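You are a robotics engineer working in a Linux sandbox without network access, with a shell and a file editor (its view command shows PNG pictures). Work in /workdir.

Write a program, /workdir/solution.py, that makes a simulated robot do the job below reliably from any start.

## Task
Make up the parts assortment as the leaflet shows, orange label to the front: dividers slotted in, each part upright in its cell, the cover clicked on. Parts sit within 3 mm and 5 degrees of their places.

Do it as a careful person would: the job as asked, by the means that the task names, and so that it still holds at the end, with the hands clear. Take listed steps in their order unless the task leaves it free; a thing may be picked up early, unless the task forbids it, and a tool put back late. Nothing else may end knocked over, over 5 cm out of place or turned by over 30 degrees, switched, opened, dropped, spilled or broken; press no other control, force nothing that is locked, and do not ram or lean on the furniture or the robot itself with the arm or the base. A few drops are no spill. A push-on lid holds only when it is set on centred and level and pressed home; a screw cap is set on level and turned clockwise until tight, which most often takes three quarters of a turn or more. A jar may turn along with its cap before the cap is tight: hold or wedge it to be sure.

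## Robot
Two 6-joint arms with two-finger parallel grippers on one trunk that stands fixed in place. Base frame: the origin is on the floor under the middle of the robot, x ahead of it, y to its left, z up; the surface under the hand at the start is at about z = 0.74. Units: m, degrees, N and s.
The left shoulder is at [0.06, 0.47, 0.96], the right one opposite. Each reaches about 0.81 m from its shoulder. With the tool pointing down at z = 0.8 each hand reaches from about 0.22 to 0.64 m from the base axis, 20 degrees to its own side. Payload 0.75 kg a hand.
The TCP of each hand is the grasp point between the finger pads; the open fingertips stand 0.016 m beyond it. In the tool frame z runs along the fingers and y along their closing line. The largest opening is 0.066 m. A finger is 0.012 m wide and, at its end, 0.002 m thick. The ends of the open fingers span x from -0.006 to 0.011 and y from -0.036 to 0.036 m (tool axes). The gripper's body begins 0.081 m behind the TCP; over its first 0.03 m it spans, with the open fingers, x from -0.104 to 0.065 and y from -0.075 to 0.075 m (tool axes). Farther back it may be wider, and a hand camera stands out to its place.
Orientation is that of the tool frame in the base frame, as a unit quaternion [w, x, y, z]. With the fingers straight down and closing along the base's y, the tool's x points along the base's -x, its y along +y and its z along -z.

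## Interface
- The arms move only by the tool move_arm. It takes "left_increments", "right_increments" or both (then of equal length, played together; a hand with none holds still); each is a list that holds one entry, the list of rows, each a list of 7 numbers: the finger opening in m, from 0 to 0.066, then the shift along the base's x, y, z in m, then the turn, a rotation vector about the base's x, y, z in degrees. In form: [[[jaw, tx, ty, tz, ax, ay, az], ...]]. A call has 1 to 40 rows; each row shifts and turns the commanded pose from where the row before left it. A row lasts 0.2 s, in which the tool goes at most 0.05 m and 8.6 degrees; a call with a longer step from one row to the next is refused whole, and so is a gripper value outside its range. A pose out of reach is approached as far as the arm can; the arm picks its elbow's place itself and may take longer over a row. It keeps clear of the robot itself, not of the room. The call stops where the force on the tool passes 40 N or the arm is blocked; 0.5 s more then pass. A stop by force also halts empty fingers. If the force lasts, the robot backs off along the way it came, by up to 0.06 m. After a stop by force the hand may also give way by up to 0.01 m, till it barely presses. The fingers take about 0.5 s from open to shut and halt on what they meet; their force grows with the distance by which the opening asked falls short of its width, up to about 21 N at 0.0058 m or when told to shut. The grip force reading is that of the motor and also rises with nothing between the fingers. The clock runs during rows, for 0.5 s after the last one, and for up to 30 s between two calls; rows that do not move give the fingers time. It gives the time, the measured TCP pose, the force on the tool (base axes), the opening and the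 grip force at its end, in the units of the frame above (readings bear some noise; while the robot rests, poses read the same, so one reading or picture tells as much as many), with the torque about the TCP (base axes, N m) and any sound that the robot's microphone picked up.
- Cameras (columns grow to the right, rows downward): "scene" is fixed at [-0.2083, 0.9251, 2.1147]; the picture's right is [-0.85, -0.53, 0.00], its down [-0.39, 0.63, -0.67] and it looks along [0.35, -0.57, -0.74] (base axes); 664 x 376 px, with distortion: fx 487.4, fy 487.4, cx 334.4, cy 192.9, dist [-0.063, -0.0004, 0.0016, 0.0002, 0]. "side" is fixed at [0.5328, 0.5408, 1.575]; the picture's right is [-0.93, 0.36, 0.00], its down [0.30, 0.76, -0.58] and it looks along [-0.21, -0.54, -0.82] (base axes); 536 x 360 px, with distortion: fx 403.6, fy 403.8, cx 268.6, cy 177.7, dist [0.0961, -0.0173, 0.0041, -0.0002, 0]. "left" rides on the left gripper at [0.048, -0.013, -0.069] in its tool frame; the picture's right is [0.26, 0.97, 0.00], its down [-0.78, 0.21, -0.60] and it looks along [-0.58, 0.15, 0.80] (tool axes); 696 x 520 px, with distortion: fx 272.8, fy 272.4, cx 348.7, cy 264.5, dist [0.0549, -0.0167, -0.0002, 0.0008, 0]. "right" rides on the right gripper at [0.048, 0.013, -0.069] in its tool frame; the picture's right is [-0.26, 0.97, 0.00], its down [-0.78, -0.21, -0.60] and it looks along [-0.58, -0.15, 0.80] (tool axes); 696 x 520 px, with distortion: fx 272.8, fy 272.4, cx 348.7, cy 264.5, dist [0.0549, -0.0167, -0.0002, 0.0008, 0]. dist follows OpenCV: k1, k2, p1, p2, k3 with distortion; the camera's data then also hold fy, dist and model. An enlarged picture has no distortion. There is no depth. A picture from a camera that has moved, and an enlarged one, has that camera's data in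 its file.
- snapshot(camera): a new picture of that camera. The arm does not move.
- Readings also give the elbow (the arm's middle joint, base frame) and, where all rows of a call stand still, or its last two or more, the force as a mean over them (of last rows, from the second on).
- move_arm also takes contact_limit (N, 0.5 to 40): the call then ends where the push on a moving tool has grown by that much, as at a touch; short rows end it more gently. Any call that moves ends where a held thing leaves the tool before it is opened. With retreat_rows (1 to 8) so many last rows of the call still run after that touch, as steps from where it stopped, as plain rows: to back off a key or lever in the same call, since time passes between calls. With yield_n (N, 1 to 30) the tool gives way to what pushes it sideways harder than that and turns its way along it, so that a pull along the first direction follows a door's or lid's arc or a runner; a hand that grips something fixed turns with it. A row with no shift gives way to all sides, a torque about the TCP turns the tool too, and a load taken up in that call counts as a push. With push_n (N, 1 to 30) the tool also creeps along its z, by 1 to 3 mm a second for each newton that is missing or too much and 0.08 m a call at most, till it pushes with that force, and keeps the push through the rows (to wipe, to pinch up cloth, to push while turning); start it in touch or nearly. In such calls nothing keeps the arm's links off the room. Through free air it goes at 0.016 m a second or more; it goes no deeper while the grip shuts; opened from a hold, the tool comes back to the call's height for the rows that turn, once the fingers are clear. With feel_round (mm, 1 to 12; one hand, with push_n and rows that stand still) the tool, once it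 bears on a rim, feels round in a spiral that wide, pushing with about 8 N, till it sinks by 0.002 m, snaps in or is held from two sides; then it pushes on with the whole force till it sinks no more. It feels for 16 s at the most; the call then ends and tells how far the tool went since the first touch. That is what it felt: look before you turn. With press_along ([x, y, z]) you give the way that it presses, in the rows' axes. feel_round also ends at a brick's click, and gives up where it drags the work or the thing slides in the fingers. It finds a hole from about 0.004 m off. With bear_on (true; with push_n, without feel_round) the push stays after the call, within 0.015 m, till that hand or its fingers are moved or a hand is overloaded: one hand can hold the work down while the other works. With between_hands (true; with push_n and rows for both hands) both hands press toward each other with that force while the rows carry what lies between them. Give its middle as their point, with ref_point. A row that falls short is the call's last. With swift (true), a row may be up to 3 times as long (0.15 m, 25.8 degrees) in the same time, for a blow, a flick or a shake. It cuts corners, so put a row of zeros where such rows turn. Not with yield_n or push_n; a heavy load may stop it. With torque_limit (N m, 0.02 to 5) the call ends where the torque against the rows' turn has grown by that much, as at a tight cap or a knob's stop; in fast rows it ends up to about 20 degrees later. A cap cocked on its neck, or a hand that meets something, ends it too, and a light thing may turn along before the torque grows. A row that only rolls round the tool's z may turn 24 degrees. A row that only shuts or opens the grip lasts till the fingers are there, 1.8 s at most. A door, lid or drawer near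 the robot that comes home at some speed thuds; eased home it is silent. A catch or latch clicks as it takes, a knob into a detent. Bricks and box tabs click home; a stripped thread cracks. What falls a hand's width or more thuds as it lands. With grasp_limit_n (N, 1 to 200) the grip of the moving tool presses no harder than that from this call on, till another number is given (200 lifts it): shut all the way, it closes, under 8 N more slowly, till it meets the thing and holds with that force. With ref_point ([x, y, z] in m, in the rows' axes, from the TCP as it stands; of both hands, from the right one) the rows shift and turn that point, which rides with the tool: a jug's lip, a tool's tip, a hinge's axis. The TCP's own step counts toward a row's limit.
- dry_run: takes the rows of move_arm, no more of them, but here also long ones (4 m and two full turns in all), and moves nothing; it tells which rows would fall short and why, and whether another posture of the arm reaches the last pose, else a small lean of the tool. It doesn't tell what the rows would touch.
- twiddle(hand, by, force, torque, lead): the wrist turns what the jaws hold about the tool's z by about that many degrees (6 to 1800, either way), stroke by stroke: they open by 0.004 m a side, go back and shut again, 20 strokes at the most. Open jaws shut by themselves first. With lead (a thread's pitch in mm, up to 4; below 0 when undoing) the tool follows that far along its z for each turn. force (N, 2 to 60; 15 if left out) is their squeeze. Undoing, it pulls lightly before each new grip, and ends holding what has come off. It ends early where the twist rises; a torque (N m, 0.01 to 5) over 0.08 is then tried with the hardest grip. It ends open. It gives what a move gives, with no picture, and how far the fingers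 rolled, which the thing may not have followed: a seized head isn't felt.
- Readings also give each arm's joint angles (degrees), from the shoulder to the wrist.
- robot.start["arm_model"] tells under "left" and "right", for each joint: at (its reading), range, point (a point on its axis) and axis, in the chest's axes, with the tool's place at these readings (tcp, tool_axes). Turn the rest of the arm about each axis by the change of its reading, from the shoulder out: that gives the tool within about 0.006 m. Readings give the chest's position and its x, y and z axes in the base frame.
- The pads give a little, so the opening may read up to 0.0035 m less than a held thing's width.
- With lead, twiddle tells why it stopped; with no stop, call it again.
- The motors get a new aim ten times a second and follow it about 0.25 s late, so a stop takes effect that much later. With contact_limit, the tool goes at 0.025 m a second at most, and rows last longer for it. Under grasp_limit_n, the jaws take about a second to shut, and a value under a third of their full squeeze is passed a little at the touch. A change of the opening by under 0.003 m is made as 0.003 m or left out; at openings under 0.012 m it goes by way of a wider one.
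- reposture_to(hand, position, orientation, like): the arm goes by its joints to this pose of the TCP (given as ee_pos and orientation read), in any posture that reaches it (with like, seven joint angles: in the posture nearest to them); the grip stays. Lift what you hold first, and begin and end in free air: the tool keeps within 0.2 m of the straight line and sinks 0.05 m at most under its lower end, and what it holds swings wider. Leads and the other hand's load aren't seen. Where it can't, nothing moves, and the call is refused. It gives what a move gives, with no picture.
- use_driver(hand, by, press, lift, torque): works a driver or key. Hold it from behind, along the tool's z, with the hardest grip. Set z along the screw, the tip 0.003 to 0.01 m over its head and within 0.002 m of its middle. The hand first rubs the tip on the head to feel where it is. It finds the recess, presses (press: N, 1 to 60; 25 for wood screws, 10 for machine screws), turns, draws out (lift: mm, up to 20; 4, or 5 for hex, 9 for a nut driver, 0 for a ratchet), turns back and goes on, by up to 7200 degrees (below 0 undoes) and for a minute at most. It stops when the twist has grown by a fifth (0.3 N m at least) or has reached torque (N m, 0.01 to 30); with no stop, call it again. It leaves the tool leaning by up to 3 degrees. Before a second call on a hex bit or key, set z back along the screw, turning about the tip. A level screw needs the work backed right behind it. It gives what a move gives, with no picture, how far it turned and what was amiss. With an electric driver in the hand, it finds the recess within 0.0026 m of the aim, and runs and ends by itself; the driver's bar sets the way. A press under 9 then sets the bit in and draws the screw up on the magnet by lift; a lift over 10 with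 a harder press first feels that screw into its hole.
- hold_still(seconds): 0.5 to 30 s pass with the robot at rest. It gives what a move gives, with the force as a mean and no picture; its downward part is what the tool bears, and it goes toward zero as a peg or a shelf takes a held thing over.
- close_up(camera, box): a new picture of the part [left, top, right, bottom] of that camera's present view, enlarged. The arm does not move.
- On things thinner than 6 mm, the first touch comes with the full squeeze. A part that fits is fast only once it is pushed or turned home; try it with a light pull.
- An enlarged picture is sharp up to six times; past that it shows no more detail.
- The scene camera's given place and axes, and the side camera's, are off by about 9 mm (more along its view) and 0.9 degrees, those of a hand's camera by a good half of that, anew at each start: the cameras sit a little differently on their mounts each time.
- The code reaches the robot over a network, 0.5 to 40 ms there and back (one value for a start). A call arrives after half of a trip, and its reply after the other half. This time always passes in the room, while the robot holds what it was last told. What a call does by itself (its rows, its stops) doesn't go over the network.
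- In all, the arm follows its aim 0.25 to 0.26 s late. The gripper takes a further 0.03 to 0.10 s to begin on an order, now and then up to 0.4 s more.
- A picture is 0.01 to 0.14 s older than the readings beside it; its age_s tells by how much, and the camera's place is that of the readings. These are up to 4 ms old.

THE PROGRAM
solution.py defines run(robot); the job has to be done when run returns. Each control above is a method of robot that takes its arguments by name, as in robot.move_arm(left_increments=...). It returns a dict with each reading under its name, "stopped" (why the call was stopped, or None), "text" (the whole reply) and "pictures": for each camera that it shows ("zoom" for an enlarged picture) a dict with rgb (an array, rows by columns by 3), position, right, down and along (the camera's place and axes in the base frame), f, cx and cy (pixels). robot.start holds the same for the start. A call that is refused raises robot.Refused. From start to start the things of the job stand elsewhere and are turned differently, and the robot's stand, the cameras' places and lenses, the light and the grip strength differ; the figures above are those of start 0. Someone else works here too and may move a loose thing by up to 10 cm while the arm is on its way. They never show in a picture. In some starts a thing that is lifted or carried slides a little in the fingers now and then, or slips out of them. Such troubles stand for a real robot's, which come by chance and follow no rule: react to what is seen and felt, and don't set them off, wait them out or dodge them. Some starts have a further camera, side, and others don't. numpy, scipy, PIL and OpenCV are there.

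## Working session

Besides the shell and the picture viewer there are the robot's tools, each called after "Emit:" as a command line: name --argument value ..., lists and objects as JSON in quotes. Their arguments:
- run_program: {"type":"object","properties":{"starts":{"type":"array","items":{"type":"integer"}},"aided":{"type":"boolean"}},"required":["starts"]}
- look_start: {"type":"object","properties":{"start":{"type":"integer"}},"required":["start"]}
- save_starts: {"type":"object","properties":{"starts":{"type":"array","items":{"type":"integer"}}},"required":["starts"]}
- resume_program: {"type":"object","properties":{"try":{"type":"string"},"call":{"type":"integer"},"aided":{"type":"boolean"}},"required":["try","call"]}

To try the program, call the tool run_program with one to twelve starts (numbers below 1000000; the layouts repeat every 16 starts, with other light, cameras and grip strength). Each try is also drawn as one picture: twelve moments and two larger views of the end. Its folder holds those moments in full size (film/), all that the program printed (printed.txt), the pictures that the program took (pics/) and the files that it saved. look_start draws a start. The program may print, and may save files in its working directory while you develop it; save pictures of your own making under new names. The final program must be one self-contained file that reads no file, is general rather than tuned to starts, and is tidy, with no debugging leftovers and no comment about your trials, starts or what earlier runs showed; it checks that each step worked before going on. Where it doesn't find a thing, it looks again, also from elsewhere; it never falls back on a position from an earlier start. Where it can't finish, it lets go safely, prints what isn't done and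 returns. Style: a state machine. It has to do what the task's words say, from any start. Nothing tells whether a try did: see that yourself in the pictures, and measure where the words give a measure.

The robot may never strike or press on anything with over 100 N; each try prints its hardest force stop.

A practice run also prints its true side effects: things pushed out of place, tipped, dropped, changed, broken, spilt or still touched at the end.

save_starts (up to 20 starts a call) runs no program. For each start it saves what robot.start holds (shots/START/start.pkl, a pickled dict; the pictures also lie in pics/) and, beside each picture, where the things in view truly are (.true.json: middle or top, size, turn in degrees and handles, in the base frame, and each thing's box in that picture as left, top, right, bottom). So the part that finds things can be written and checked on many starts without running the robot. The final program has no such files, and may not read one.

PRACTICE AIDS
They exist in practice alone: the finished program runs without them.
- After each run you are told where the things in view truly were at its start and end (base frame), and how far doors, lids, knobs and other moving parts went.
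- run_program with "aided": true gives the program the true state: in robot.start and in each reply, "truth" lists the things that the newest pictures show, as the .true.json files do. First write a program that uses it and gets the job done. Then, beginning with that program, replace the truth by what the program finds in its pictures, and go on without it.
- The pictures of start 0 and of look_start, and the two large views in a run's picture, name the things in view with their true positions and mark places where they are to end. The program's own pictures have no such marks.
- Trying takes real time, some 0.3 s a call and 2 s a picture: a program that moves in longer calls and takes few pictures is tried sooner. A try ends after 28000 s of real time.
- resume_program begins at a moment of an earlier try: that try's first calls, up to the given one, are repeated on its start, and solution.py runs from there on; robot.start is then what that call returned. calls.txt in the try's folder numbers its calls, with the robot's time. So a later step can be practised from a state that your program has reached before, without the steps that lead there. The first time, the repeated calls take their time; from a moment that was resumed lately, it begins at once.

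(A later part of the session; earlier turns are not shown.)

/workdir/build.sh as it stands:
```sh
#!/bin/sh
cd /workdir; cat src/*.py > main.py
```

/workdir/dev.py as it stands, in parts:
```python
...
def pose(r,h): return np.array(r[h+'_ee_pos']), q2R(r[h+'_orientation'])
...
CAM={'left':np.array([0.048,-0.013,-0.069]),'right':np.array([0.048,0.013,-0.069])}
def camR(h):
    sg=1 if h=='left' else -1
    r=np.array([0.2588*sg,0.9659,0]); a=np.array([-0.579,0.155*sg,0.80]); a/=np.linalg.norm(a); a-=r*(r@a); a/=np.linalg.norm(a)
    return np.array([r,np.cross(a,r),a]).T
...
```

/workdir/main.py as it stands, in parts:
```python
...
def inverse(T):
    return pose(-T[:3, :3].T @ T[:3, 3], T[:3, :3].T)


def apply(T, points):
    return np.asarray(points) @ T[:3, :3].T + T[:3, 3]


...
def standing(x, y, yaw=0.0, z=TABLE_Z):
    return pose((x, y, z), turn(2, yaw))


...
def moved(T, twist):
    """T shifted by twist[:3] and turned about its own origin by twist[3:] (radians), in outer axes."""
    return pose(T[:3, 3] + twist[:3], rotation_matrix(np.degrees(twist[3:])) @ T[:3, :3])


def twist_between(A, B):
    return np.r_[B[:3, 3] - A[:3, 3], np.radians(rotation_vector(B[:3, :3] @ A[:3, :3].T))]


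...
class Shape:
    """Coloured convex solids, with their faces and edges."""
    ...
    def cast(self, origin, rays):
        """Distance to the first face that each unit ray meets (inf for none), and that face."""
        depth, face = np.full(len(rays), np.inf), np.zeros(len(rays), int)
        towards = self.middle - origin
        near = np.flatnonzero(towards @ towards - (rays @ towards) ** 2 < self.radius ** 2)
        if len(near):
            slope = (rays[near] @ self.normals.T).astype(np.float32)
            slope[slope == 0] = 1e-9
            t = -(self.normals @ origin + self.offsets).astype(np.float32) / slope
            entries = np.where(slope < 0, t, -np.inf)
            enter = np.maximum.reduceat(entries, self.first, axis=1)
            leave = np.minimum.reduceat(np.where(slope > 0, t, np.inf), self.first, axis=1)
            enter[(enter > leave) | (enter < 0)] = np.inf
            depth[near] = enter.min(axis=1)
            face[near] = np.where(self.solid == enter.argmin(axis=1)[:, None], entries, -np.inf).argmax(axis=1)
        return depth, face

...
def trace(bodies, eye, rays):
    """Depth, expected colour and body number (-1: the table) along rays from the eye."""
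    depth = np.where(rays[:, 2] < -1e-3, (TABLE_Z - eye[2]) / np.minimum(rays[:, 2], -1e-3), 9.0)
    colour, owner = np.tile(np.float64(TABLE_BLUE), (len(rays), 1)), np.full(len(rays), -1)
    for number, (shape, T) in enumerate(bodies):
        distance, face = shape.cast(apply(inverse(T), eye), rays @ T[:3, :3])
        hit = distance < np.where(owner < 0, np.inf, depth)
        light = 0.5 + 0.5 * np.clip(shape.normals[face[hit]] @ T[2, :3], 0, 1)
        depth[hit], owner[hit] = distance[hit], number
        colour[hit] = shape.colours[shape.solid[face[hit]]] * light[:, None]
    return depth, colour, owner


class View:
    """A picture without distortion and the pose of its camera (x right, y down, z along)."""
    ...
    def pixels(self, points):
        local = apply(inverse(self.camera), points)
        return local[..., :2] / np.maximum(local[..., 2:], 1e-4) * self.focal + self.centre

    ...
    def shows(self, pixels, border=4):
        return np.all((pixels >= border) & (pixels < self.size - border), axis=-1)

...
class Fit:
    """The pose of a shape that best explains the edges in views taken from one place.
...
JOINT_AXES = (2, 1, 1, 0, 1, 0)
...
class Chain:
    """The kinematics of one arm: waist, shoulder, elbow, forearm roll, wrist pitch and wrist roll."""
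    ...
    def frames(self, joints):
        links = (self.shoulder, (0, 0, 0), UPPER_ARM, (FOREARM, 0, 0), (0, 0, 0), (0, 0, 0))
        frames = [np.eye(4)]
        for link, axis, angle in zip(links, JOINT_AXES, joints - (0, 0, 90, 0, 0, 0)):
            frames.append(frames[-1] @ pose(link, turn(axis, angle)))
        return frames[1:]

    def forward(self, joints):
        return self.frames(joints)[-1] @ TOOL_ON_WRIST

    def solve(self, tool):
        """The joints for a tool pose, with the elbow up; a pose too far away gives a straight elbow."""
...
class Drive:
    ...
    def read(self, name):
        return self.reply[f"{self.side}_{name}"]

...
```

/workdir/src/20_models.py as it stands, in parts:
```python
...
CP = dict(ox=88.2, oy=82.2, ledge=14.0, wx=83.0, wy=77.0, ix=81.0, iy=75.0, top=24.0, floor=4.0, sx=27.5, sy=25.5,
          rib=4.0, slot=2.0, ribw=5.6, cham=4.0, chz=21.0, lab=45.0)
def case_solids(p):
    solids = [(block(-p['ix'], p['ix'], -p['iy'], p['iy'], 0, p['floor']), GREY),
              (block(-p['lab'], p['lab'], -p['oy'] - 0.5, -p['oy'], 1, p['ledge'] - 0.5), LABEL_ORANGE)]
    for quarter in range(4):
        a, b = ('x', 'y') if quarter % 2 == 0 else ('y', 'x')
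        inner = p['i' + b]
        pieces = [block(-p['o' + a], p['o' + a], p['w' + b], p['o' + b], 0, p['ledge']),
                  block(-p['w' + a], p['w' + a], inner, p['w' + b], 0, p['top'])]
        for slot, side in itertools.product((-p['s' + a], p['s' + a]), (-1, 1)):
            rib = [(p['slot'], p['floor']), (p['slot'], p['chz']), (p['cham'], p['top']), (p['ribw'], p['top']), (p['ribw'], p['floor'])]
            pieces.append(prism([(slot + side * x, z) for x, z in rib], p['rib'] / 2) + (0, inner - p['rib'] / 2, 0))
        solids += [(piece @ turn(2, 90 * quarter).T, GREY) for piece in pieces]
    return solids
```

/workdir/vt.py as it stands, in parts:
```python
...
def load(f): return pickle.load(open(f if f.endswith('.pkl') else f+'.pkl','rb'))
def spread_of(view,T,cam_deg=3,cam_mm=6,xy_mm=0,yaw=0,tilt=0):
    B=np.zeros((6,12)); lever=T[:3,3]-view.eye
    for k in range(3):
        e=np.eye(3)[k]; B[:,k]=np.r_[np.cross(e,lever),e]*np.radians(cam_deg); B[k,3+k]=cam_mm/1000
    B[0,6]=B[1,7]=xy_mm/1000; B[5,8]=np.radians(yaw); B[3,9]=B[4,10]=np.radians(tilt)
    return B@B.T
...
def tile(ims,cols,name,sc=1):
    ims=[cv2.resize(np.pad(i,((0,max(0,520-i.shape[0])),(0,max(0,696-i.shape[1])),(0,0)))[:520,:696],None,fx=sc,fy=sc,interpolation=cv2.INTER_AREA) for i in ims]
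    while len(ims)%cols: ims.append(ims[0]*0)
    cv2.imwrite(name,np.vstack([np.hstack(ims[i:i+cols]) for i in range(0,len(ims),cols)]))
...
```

View /workdir/my/m1.png

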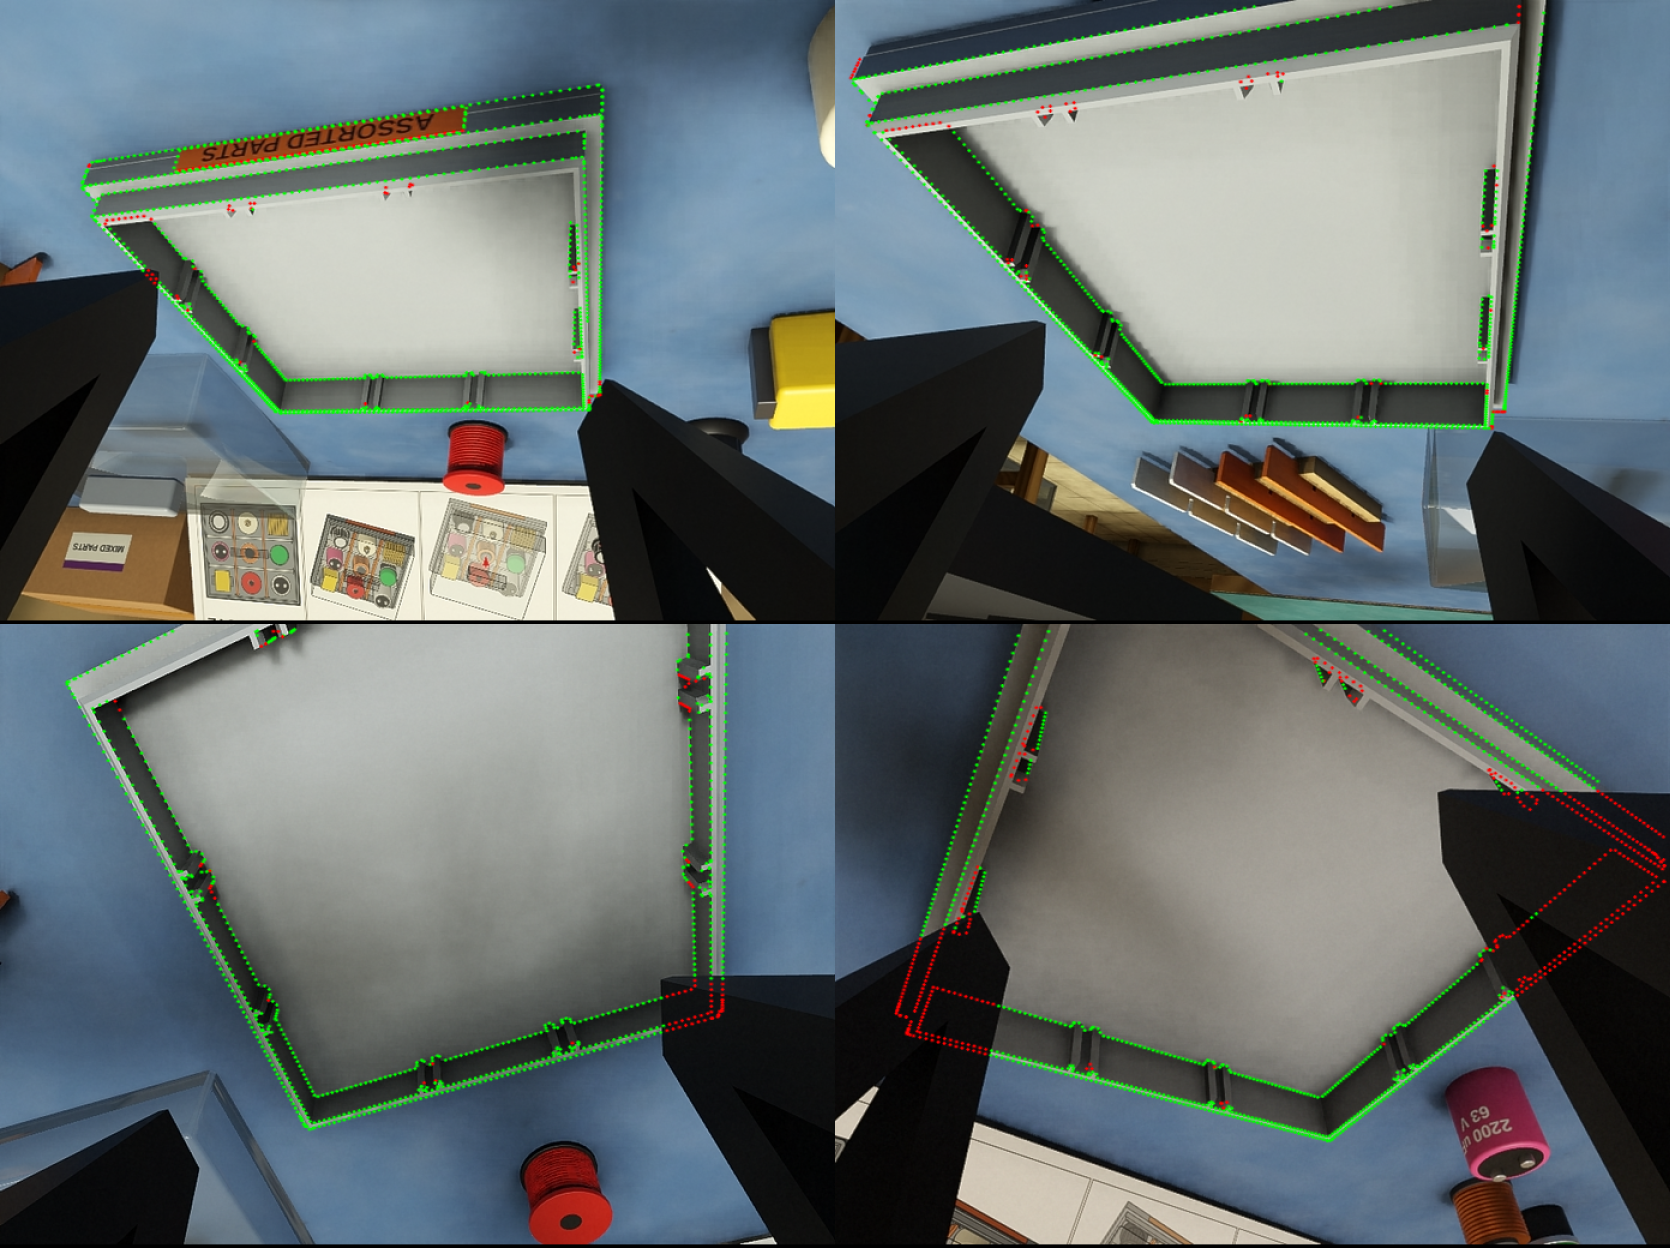

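```bash
cd /workdir
python3 - <<'EOF'
import re
s=open('/workdir/src/20_models.py').read()
s=re.sub(r"CP = dict\(.*?lab=45.0\)","CP = dict(ox=88.25, oy=82.25, ledge=14.0, wx=83.6, wy=77.6, ix=81.0, iy=75.0, top=24.0, floor=4.3, sx=27.5, sy=25.5,\n          rib=3.0, slot=1.8, ribw=5.0, cham=3.3, chz=21.0, lab=50.0, foot=2.5)",s,flags=re.S)
s=s.replace("p['o' + b], 0, p['ledge'])","p['o' + b], p['foot'], p['ledge'])").replace("p['w' + b], 0, p['top'])","p['w' + b], p['foot'], p['top'])").replace("p['iy'], 0, p['floor'])","p['iy'], p['foot'], p['floor'])").replace("-p['oy'] - 0.5, -p['oy'], 1, p['ledge'] - 0.5","-p['oy'] - 0.3, -p['oy'], p['foot'] + 0.5, p['ledge'] - 0.5")
open('/workdir/src/20_models.py','w').write(s)
EOF
sh build.sh; cat > t6.py <<'EOF'
from vt import *
S=Shape(case_solids(CP)); out={}
for run in ('014_start3','014_start9'):
    tr=load(f'runs/{run}/truth')['grey assortment case']; T0=standing(*tr['centre'][:2],tr['yaw'])
    for h in ('left','right'):
        for n in range(26):
            ps=[load(f'runs/{run}/{h}{n:02d}_z{k}') for k in (0,1)]; vs=[View(p) for p in ps]
            F=Fit(vs,S,T0,spread_of(vs[0],T0,3,6),enough=0.85)
            out[run,h,n]=dict(T=F.T,W=F.weight,score=F.score,cam=vs[0].camera,cam1=vs[1].camera,way=ps[0]['way'],read=ps[0]['read'],T0=T0)
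pickle.dump(out,open('my/cal14.pkl','wb'))
EOF
python3 t6.py; cat > t8.py <<'EOF'
from vt import *
from scipy.optimize import least_squares
from dev import camR,CAM
out=load('my/cal14')
def grav(C,q):
    F=C.frames(q); coms=[(apply(F[1],[.04,0,.2]),.8),(apply(F[2],[.15,0,0]),.75),(apply(F[4],[.04,0,0]),.15),(apply(F[5],[.08,0,.015]),.7)]
    first=[0,0,1,2,2,3]
    return np.array([sum(m*np.cross(c-F[j][:3,3],[0,0,-9.81])@F[j][:3,JOINT_AXES[j]] for c,m in coms[first[j]:]) for j in range(6)])
for run in ('014_start3','014_start9'):
  for h in ('left','right'):
    C=Chain((0.06,0.47 if h=='left' else -0.47,0.96)); obs=[out[run,h,n] for n in range(26)]
    def rd(r): w,x,y,z=r[h+'_orientation']; return pose(r[h+'_ee_pos'],Rotation.from_quat([x,y,z,w]).as_matrix())
    M0=pose(CAM[h],camR(h)); M=moved(M0,np.mean([twist_between(M0,inverse(rd(o['read']))@o['cam']) for o in obs],0))
    if run=='014_start3': print(h,M.round(4)[:3])
    for o in obs: o['q']=C.solve(o['cam']@inverse(M)); o['g']=grav(C,o['q']); o['Z']=inverse(o['cam'])@o['T']
    print(run,h,'fit sd',np.median([np.sqrt(np.diag(np.linalg.inv(o['W'])))*[1e3,1e3,1e3,57.3,57.3,57.3] for o in obs],0))
    for name,use in (('offsets',(0,0,0)),('+sag',(1,0,0)),('+way',(0,1,0)),('+sag+way',(1,1,0)),('+sign g',(1,1,1))):
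        def errs(x):
            E=[]
            for o in obs:
                q=o['q']+x[:6]+use[0]*x[15:21]*o['g']+use[1]*x[21:27]*o['way']+use[2]*x[27:33]*np.tanh(o['g']/0.05)
                cam=C.forward(q)@moved(M,x[6:12]*[1e-3,1e-3,1e-3,.01745,.01745,.01745])
                E.append(twist_between(moved(o['T0'],[x[12]/1e3,x[13]/1e3,0,0,0,np.radians(x[14])]),cam@o['Z'])*[1e3,1e3,1e3,57.3,57.3,57.3])
            return np.array(E)
        pri=np.r_[[2.]*6,[4.]*3,[.6]*3,.3,.3,.3,[1.5]*6,[.3]*6,[.3]*6]
        r=least_squares(lambda x:np.r_[(errs(x)/[.7,.7,.7,.2,.2,.2]).ravel(),x/pri],np.zeros(33),loss='soft_l1',max_nfev=15); x=r.x
        print(f'  {name:9s} rms',errs(x).std(0).round(2),'off',x[:6].round(2),'mount',x[6:12].round(1))
        if use==(1,1,1): print('      sag',x[15:21].round(2),'way',x[21:27].round(2),'sg',x[27:33].round(2))
EOF
python3 t8.py
```

```text
left [[ 0.2543 -0.7762 -0.5769  0.0476]
 [ 0.9671  0.205   0.1506 -0.0133]
 [ 0.0014 -0.5962  0.8028 -0.0692]]
014_start3 left fit sd [0.1559 0.2385 0.3834 0.2112 0.2585 0.1298]
  offsets   rms [1.54 0.37 0.66 0.28 0.24 0.06] off [ 0.91  0.01 -0.55 -1.85  1.66  2.12] mount [-0.3  1.3 -0.8 -0.2  0.1  0.1]
  +sag      rms [1.55 0.38 0.67 0.28 0.23 0.06] off [ 0.91  0.13 -0.62 -1.85  1.69  2.12] mount [-0.3  1.3 -0.8 -0.2  0.1  0.1]
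  +way      rms [1.52 0.36 0.66 0.28 0.23 0.06] off [ 0.92  0.01 -0.55 -1.87  1.64  2.17] mount [-0.3  1.3 -0.9 -0.2  0.1  0.1]
  +sag+way  rms [1.53 0.35 0.66 0.27 0.23 0.06] off [ 0.92  0.31 -0.79 -1.87  1.7   2.32] mount [-0.3  1.3 -1.  -0.2  0.1 -0. ]
  +sign g   rms [1.53 0.36 0.67 0.27 0.23 0.06] off [ 0.92  0.29 -0.78 -1.87  1.71  2.2 ] mount [-0.3  1.4 -1.  -0.2  0.1  0.1]
      sag [ 0.   -0.03  0.06  0.04 -0.29  0.  ] way [-0.02  0.01 -0.02 -0.01 -0.03 -0.04] sg [-0.    0.01 -0.02  0.01 -0.04  0.  ]
right [[-0.2581 -0.7755 -0.5761  0.0475]
 [ 0.9661 -0.2071 -0.154   0.0124]
 [ 0.0002 -0.5963  0.8027 -0.0688]]
014_start3 right fit sd [0.1275 0.1397 0.2442 0.201  0.2551 0.1133]
  offsets   rms [0.9  0.67 0.69 0.25 0.54 0.19] off [ 0.85  0.39 -0.35 -3.18  0.73  1.75] mount [-7.2 -3.6  2.6  0.5  0.1  0.2]
  +sag      rms [0.89 0.68 0.82 0.23 0.54 0.2 ] off [ 1.    0.65 -0.03 -3.22  0.59  0.75] mount [-7.7 -3.5  1.8  0.3  0.3  1.1]
  +way      rms [0.92 0.63 0.69 0.25 0.54 0.19] off [ 0.87  0.44 -0.4  -3.18  0.73  2.25] mount [-7.2 -3.9  2.3  0.5  0.1 -0.3]
  +sag+way  rms [0.89 0.56 0.68 0.26 0.54 0.19] off [ 0.93  1.02 -0.1  -3.21  0.73  1.67] mount [-7.1 -3.5  1.3  0.4  0.2  0.2]
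  +sign g   rms [0.88 0.54 0.68 0.25 0.54 0.19] off [ 0.93  1.01 -0.15 -3.2   0.72  1.06] mount [-7.4 -3.1  1.3  0.4  0.1  0.8]
      sag [ 0.   -0.04 -0.15 -1.   -0.16 -0.  ] way [-0.04 -0.01 -0.02 -0.04 -0.01 -0.06] sg [ 0.    0.01  0.    0.1   0.02 -0.  ]
014_start9 left fit sd [0.2861 0.3    0.4166 0.1497 0.2212 0.1336]
  offsets   rms [1.49 0.99 1.12 0.34 0.33 0.26] off [-0.83  0.11 -0.77 -2.73 -3.95 -2.01] mount [ 0.6 -2.4 -3.3  0.4  0.9 -0.1]
  +sag      rms [1.87 1.7  1.48 0.33 0.34 0.28] off [-0.09 -3.03 -0.19 -2.66 -3.98 -1.18] mount [ 2.9 -0.8 -0.9  0.6  0.2 -0.8]
  +way      rms [1.61 1.34 1.24 0.34 0.35 0.27] off [-0.02 -0.5   0.04 -2.71 -4.07 -2.07] mount [ 3.3 -2.5 -3.   0.4  0.8 -0. ]
  +sag+way  rms [1.93 1.61 1.52 0.33 0.35 0.29] off [-0.08 -2.71 -0.24 -2.69 -3.93 -0.94] mount [ 2.2 -0.6 -0.9  0.7  0.1 -0.8]
  +sign g   rms [1.62 1.59 1.28 0.36 0.32 0.28] off [-0.06 -2.35  0.15 -2.74 -3.85 -2.11] mount [ 4.4 -2.7 -1.   0.3  0.4 -0.1]
      sag [-0.    0.08  0.38  1.64 -0.91  0.01] way [-0.02 -0.02 -0.03 -0.02  0.03 -0.02] sg [-0.   -0.03  0.   -0.09 -0.01  0.01]
014_start9 right fit sd [0.1668 0.1602 0.3471 0.2216 0.2194 0.1218]
  offsets   rms [1.04 1.33 0.94 0.36 0.32 0.13] off [-0.33  0.08 -0.1   0.24  1.95 -0.7 ] mount [-7.1  0.9 -2.1  0.4  0.2 -0.1]
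  +sag      rms [0.97 1.31 0.83 0.39 0.34 0.14] off [-0.53  1.58 -0.59  0.17  2.05 -0.73] mount [-8.   0.3 -3.5  0.3  0.3 -0.1]
  +way      rms [1.03 1.38 1.   0.35 0.32 0.13] off [-0.37  0.24 -0.33  0.23  2.01 -0.71] mount [-7.3  0.8 -2.4  0.3  0.2 -0.1]
  +sag+way  rms [1.   1.31 0.82 0.38 0.34 0.15] off [-0.53  1.64 -0.75  0.18  2.09 -0.7 ] mount [-7.9  0.4 -3.6  0.3  0.3 -0.1]
  +sign g   rms [1.   1.28 0.83 0.38 0.34 0.15] off [-0.53  1.63 -0.8   0.18  2.1  -0.71] mount [-7.8  0.4 -3.6  0.3  0.3 -0.1]
      sag [-0.   -0.1  -0.08 -0.6   0.21  0.02] way [-0.04 -0.   -0.02 -0.04 -0.03 -0.07] sg [-0.    0.03 -0.02 -0.04 -0.06  0.01]
```

```bash
cd /workdir; cat > t9.py <<'EOF'
exec(open('t8.py').read().split("for run in")[0])
S=Shape(case_solids(CP)); K=np.array([1e3,1e3,1e3,57.3,57.3,57.3])
for run in ('014_start3','014_start9'):
  for h in ('left','right'):
    C=Chain((0.06,0.47 if h=='left' else -0.47,0.96)); obs=[out[run,h,n] for n in range(26)]
    def rd(r): w,x,y,z=r[h+'_orientation']; return pose(r[h+'_ee_pos'],Rotation.from_quat([x,y,z,w]).as_matrix())
    M0=pose(CAM[h],camR(h)); M=moved(M0,np.mean([twist_between(M0,inverse(rd(o['read']))@o['cam']) for o in obs],0))
    for o in obs: o['q']=C.solve(o['cam']@inverse(M)); o['g']=grav(C,o['q']); o['Z']=inverse(o['cam'])@o['T']
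    for rnd,(name,use) in enumerate((('offsets',(0,0,0)),('offsets',(0,0,0)),('+sag',(1,0,0)),('+way',(0,1,0)),('+all',(1,1,1)))):
        camf=lambda x,o:C.forward(o['q']+x[:6]+use[0]*x[15:21]*o['g']+use[1]*x[21:27]*o['way']+use[2]*x[27:33]*np.tanh(o['g']/0.05))@moved(M,x[6:12]/K)
        casef=lambda x,o:moved(o['T0'],[x[12]/1e3,x[13]/1e3,x[33]/1e3,0,0,np.radians(x[14])])
        errs=lambda x:np.array([twist_between(casef(x,o),camf(x,o)@o['Z'])*K for o in obs])
        pri=np.r_[[2.]*6,[4.]*3,[.6]*3,.3,.3,.3,[1.5]*6,[.3]*6,[.3]*6,1]
        r=least_squares(lambda x:np.r_[(errs(x)/[.4,.4,.4,.15,.15,.15]).ravel(),x/pri],np.zeros(34),loss='soft_l1',max_nfev=25,x_scale=pri); x=r.x
        print(run,h,f'{name:8s} rms',errs(x).std(0).round(2),'med',np.median(np.abs(errs(x)),0).round(2),'off',x[:6].round(2),'mount',x[6:12].round(1),x[33].round(1))
        if use==(1,1,1): print('      sag',x[15:21].round(2),'way',x[21:27].round(2),'sg',x[27:33].round(2))
        if rnd==0:
            ch=[]
            for n,o in enumerate(obs):
                vs=[View(load(f'runs/{run}/{h}{n:02d}_z{k}')) for k in (0,1)]; G=o['cam']@inverse(camf(x,o))@casef(x,o)
                F=Fit(vs,S,G,spread_of(vs[0],G,0.3,1)); d=twist_between(o['T'],F.T)*K; o['Z']=inverse(o['cam'])@F.T
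                if np.abs(d[:3]).max()>1: ch.append((n,round(o['score'],2),round(F.score,2),d[:3].round(1).tolist()))
            print('   changed',ch)
EOF
python3 t9.py | sed 's/np.float64//g; s/np.float32//g'
```

```text
014_start3 left offsets  rms [1.55 0.35 0.63 0.28 0.25 0.06] med [0.18 0.31 0.27 0.08 0.12 0.03] off [ 0.9   0.02 -0.51 -1.82  1.64  2.13] mount [ 0.1  1.3 -0.3 -0.2  0.1  0.1] -0.9
   changed [(22, (0.53), (0.78), [-7.7, -1.4, -3.3])]
014_start3 left offsets  rms [0.39 0.3  0.28 0.06 0.12 0.03] med [0.2  0.21 0.17 0.04 0.04 0.01] off [ 0.94 -0.03 -0.49 -1.85  1.67  2.12] mount [ 0.   1.1 -0.3 -0.2  0.1  0.1] -0.6
014_start3 left +sag     rms [0.38 0.29 0.22 0.05 0.11 0.03] med [0.17 0.2  0.11 0.04 0.03 0.01] off [ 0.94  0.3  -0.61 -1.84  1.59  2.12] mount [ 0.1  1.2  0.8 -0.2 -0.   0.1] -2.7
014_start3 left +way     rms [0.37 0.29 0.29 0.06 0.11 0.03] med [0.25 0.19 0.18 0.04 0.04 0.02] off [ 0.95 -0.04 -0.48 -1.86  1.66  2.15] mount [ 0.   1.2 -0.4 -0.2  0.1  0.1] -0.5
014_start3 left +all     rms [0.35 0.28 0.21 0.05 0.11 0.02] med [0.19 0.2  0.13 0.04 0.04 0.01] off [ 0.94  0.36 -0.68 -1.86  1.61  2.17] mount [ 0.   1.2  0.4 -0.2  0.   0.1] -2.1
      sag [-0.   -0.03  0.04  0.3   0.14  0.  ] way [-0.01  0.01 -0.02  0.01 -0.01 -0.01] sg [ 0.    0.01 -0.01 -0.   -0.02  0.  ]
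014_start3 right offsets  rms [0.86 0.5  0.66 0.27 0.54 0.18] med [0.08 0.36 0.19 0.16 0.18 0.05] off [ 0.75  0.35 -0.08 -3.12  0.55  1.74] mount [-6.9 -3.4  4.   0.5  0.1  0.2] -2.5
   changed [(18, (0.63), (0.92), [-4.2, 0.8, 3.0])]
014_start3 right offsets  rms [0.21 0.5  0.27 0.09 0.09 0.03] med [0.09 0.37 0.11 0.06 0.07 0.03] off [ 0.72  0.34 -0.07 -3.09  0.57  1.74] mount [-7.1 -3.3  3.8  0.5  0.1  0.2] -2.2
014_start3 right +sag     rms [0.22 0.48 0.27 0.09 0.1  0.04] med [0.11 0.32 0.14 0.09 0.1  0.03] off [ 0.81  0.81 -0.07 -3.1   0.55  1.7 ] mount [-7.1 -3.4  4.3  0.5  0.1  0.1] -3.7
014_start3 right +way     rms [0.23 0.46 0.27 0.09 0.1  0.03] med [0.13 0.33 0.13 0.06 0.07 0.02] off [ 0.74  0.38 -0.11 -3.09  0.56  1.77] mount [-7.1 -3.3  3.7  0.5  0.1  0.2] -2.3
014_start3 right +all     rms [0.22 0.45 0.27 0.09 0.09 0.04] med [0.13 0.32 0.12 0.07 0.09 0.02] off [ 0.85  1.03 -0.23 -3.11  0.52  1.71] mount [-7.2 -3.4  3.7  0.5  0.1  0.1] -3.8
      sag [ 0.   -0.04 -0.06 -0.28  0.18  0.01] way [-0.03 -0.   -0.01 -0.03 -0.01 -0.04] sg [ 0.    0.02 -0.01  0.04  0.02  0.01]
014_start9 left offsets  rms [1.43 0.8  1.09 0.34 0.33 0.27] med [0.28 0.48 0.26 0.13 0.16 0.1 ] off [-1.    0.42 -1.19 -2.7  -3.9  -1.91] mount [-0.5 -1.6 -3.8  0.5  0.9 -0.1] 0.3
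   changed [(18, (0.68), (0.88), [6.3, -1.4, -2.8]), (21, (0.73), (0.91), [4.1, -2.7, -4.4])]
014_start9 left offsets  rms [0.4  0.66 0.31 0.09 0.14 0.09] med [0.26 0.44 0.15 0.08 0.07 0.07] off [-1.03  0.53 -1.37 -2.71 -3.79 -2.  ] mount [-0.8 -1.8 -4.3  0.4  0.9 -0.1] 0.5
014_start9 left +sag     rms [0.45 0.72 0.31 0.08 0.13 0.09] med [0.27 0.53 0.19 0.06 0.07 0.07] off [-0.57  0.46 -1.58 -2.7  -3.86 -2.  ] mount [-0.3 -1.6 -2.5  0.4  0.8 -0.1] -1.8
014_start9 left +way     rms [0.41 0.63 0.27 0.09 0.15 0.09] med [0.22 0.34 0.17 0.07 0.08 0.07] off [-1.01  0.5  -1.34 -2.72 -3.76 -2.  ] mount [-0.6 -1.8 -4.6  0.4  0.9 -0.1] 0.8
014_start9 left +all     rms [0.73 0.97 0.26 0.16 0.12 0.14] med [0.37 0.5  0.18 0.12 0.07 0.09] off [-0.07 -1.44 -0.22 -2.74 -3.4  -1.94] mount [ 1.5 -1.6 -6.3  0.4  0.9 -0.1] 6.6
      sag [ 0.    0.08  0.03  0.59 -0.93  0.03] way [-0.02 -0.01 -0.02 -0.08  0.02 -0.05] sg [ 0.   -0.03 -0.   -0.11  0.01  0.02]
014_start9 right offsets  rms [1.17 1.27 0.84 0.34 0.34 0.13] med [0.18 0.13 0.25 0.17 0.18 0.04] off [-0.24 -0.05  0.18  0.21  1.87 -0.75] mount [-6.4  1.1 -0.9  0.4  0.1 -0.1] -1.6
   changed [(21, (0.7), (0.84), [-7.6, 7.0, 4.7])]
014_start9 right offsets  rms [0.35 0.27 0.36 0.08 0.1  0.03] med [0.2  0.17 0.24 0.07 0.05 0.02] off [-0.24 -0.13  0.33  0.23  1.8  -0.77] mount [-6.4  1.2  0.   0.4  0.1 -0.1] -2.6
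014_start9 right +sag     rms [0.36 0.34 0.29 0.08 0.07 0.03] med [0.12 0.26 0.23 0.06 0.05 0.02] off [-0.36  0.72  0.49  0.22  1.74 -0.75] mount [-6.7  1.1  1.2  0.4  0.1 -0.1] -5.6
014_start9 right +way     rms [0.35 0.26 0.35 0.08 0.09 0.03] med [0.21 0.19 0.26 0.06 0.05 0.02] off [-0.26 -0.04  0.25  0.22  1.8  -0.75] mount [-6.4  1.2  0.   0.4  0.1 -0.1] -2.9
014_start9 right +all     rms [0.34 0.32 0.28 0.08 0.08 0.03] med [0.12 0.21 0.18 0.06 0.05 0.02] off [-0.36  0.73  0.44  0.22  1.74 -0.74] mount [-6.7  1.1  0.9  0.3  0.1 -0.1] -5.3
      sag [-0.   -0.05 -0.15  0.08  0.14 -0.  ] way [-0.03 -0.    0.01 -0.03  0.01 -0.04] sg [-0.    0.02  0.01  0.01  0.05 -0.  ]
```

```bash
cd /workdir
cat > t7.py <<'EOF'
from vt import *
S=Shape(case_solids(CP)); out=load('my/cal14'); ims=[]
for run,h,n in (('014_start3','left',11),('014_start3','left',13),('014_start3','left',14),('014_start3','left',2)):
    v=View(load(f'runs/{run}/{h}{n:02d}_z1')); T=out[run,h,n]['T']
    cs=[np.array([sx*88.25,sy*82.25,0]) for sx in(-1,1) for sy in (-1,1)]
    cs=[c for c in cs if v.shows(v.pixels(apply(T,c/1000)),10)]; c=min(cs,key=lambda c:np.linalg.norm(apply(T,c/1000)-v.eye))
    p=v.pixels(apply(T,(c+[0,0,12])/1000)); k=6; M=np.array([[k,0,348-k*p[0]],[0,k,260-k*p[1]]])
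    im=cv2.warpAffine(v.rgb[:,:,::-1],M,(696,520),flags=cv2.INTER_CUBIC)
    for z in range(0,16,2):
        q=v.pixels(apply(T,(c+[0,0,z])/1000))*k+M[:,2]; cv2.circle(im,tuple(int(x) for x in q),2,(0,0,255),-1); cv2.putText(im,str(z),(int(q[0])+5,int(q[1])+4),0,0.4,(0,255,255))
    ims.append(im)
tile(ims,2,'my/m1.png',1)
EOF
python3 t7.py
```

```text
(no output)
```

View /workdir/my/m1.png

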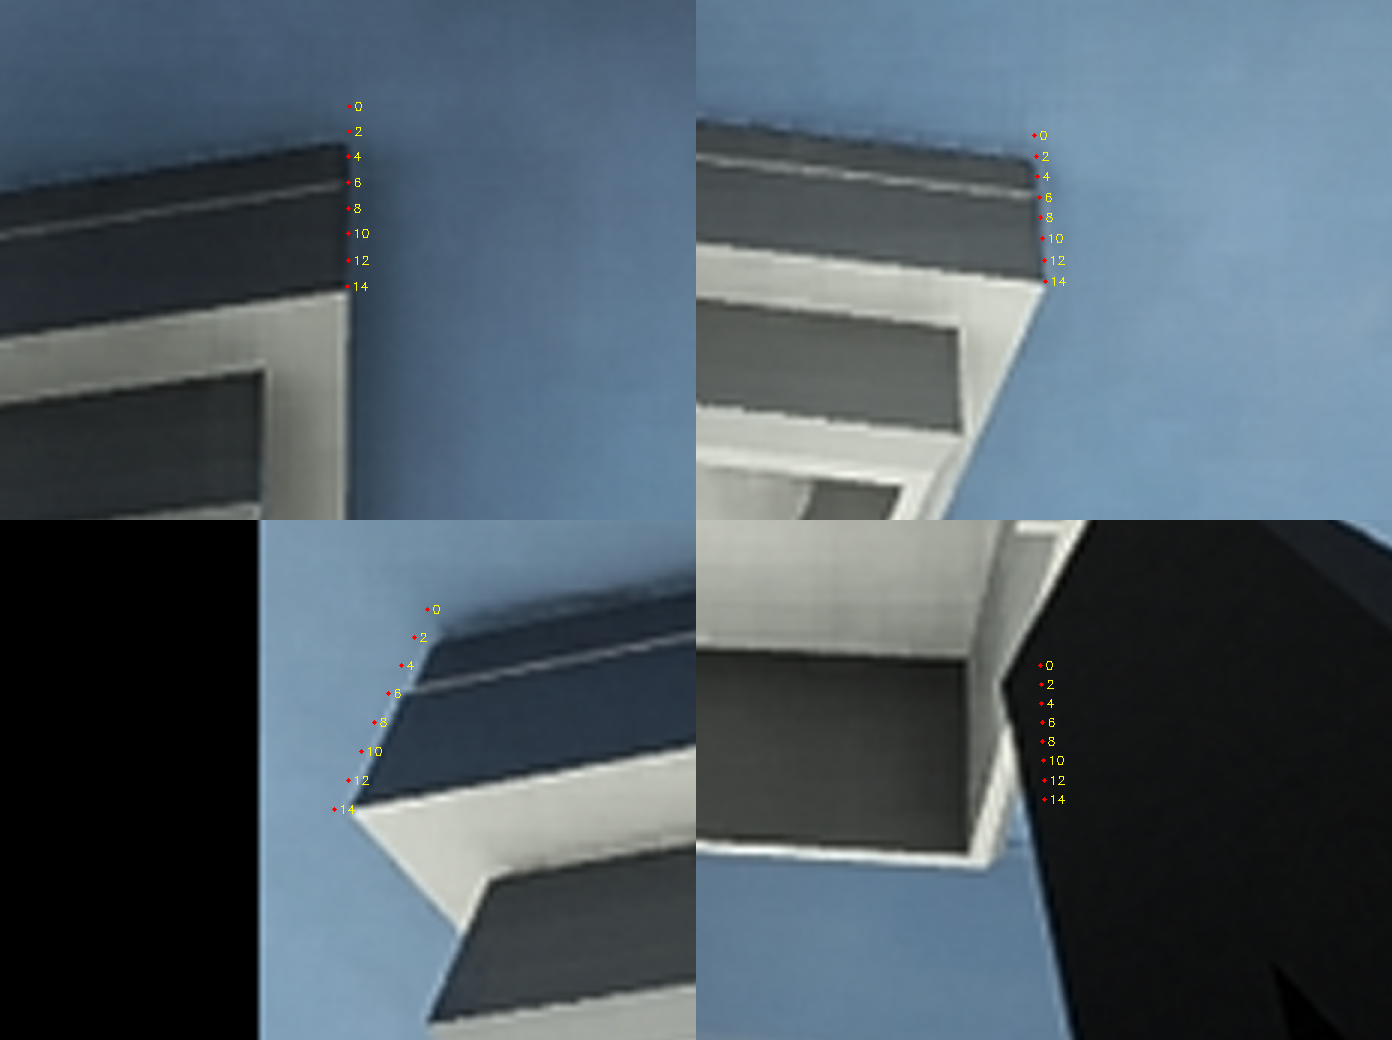

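```bash
cd /workdir; cat > t7.py <<'EOF'
from vt import *
ims=[]
for k in (0,1,3):
    for s in 'wz':
        v=View(load(f'runs/014_start3/fleft{k}_{s}')); ims.append((255*(v.rgb[:,:,::-1]/255.)**0.55).astype(np.uint8))
tile([ims[i] for i in (0,2,4,1,3,5)],3,'my/m1.png',0.9)
EOF
python3 t7.py
```

```text
(no output)
```

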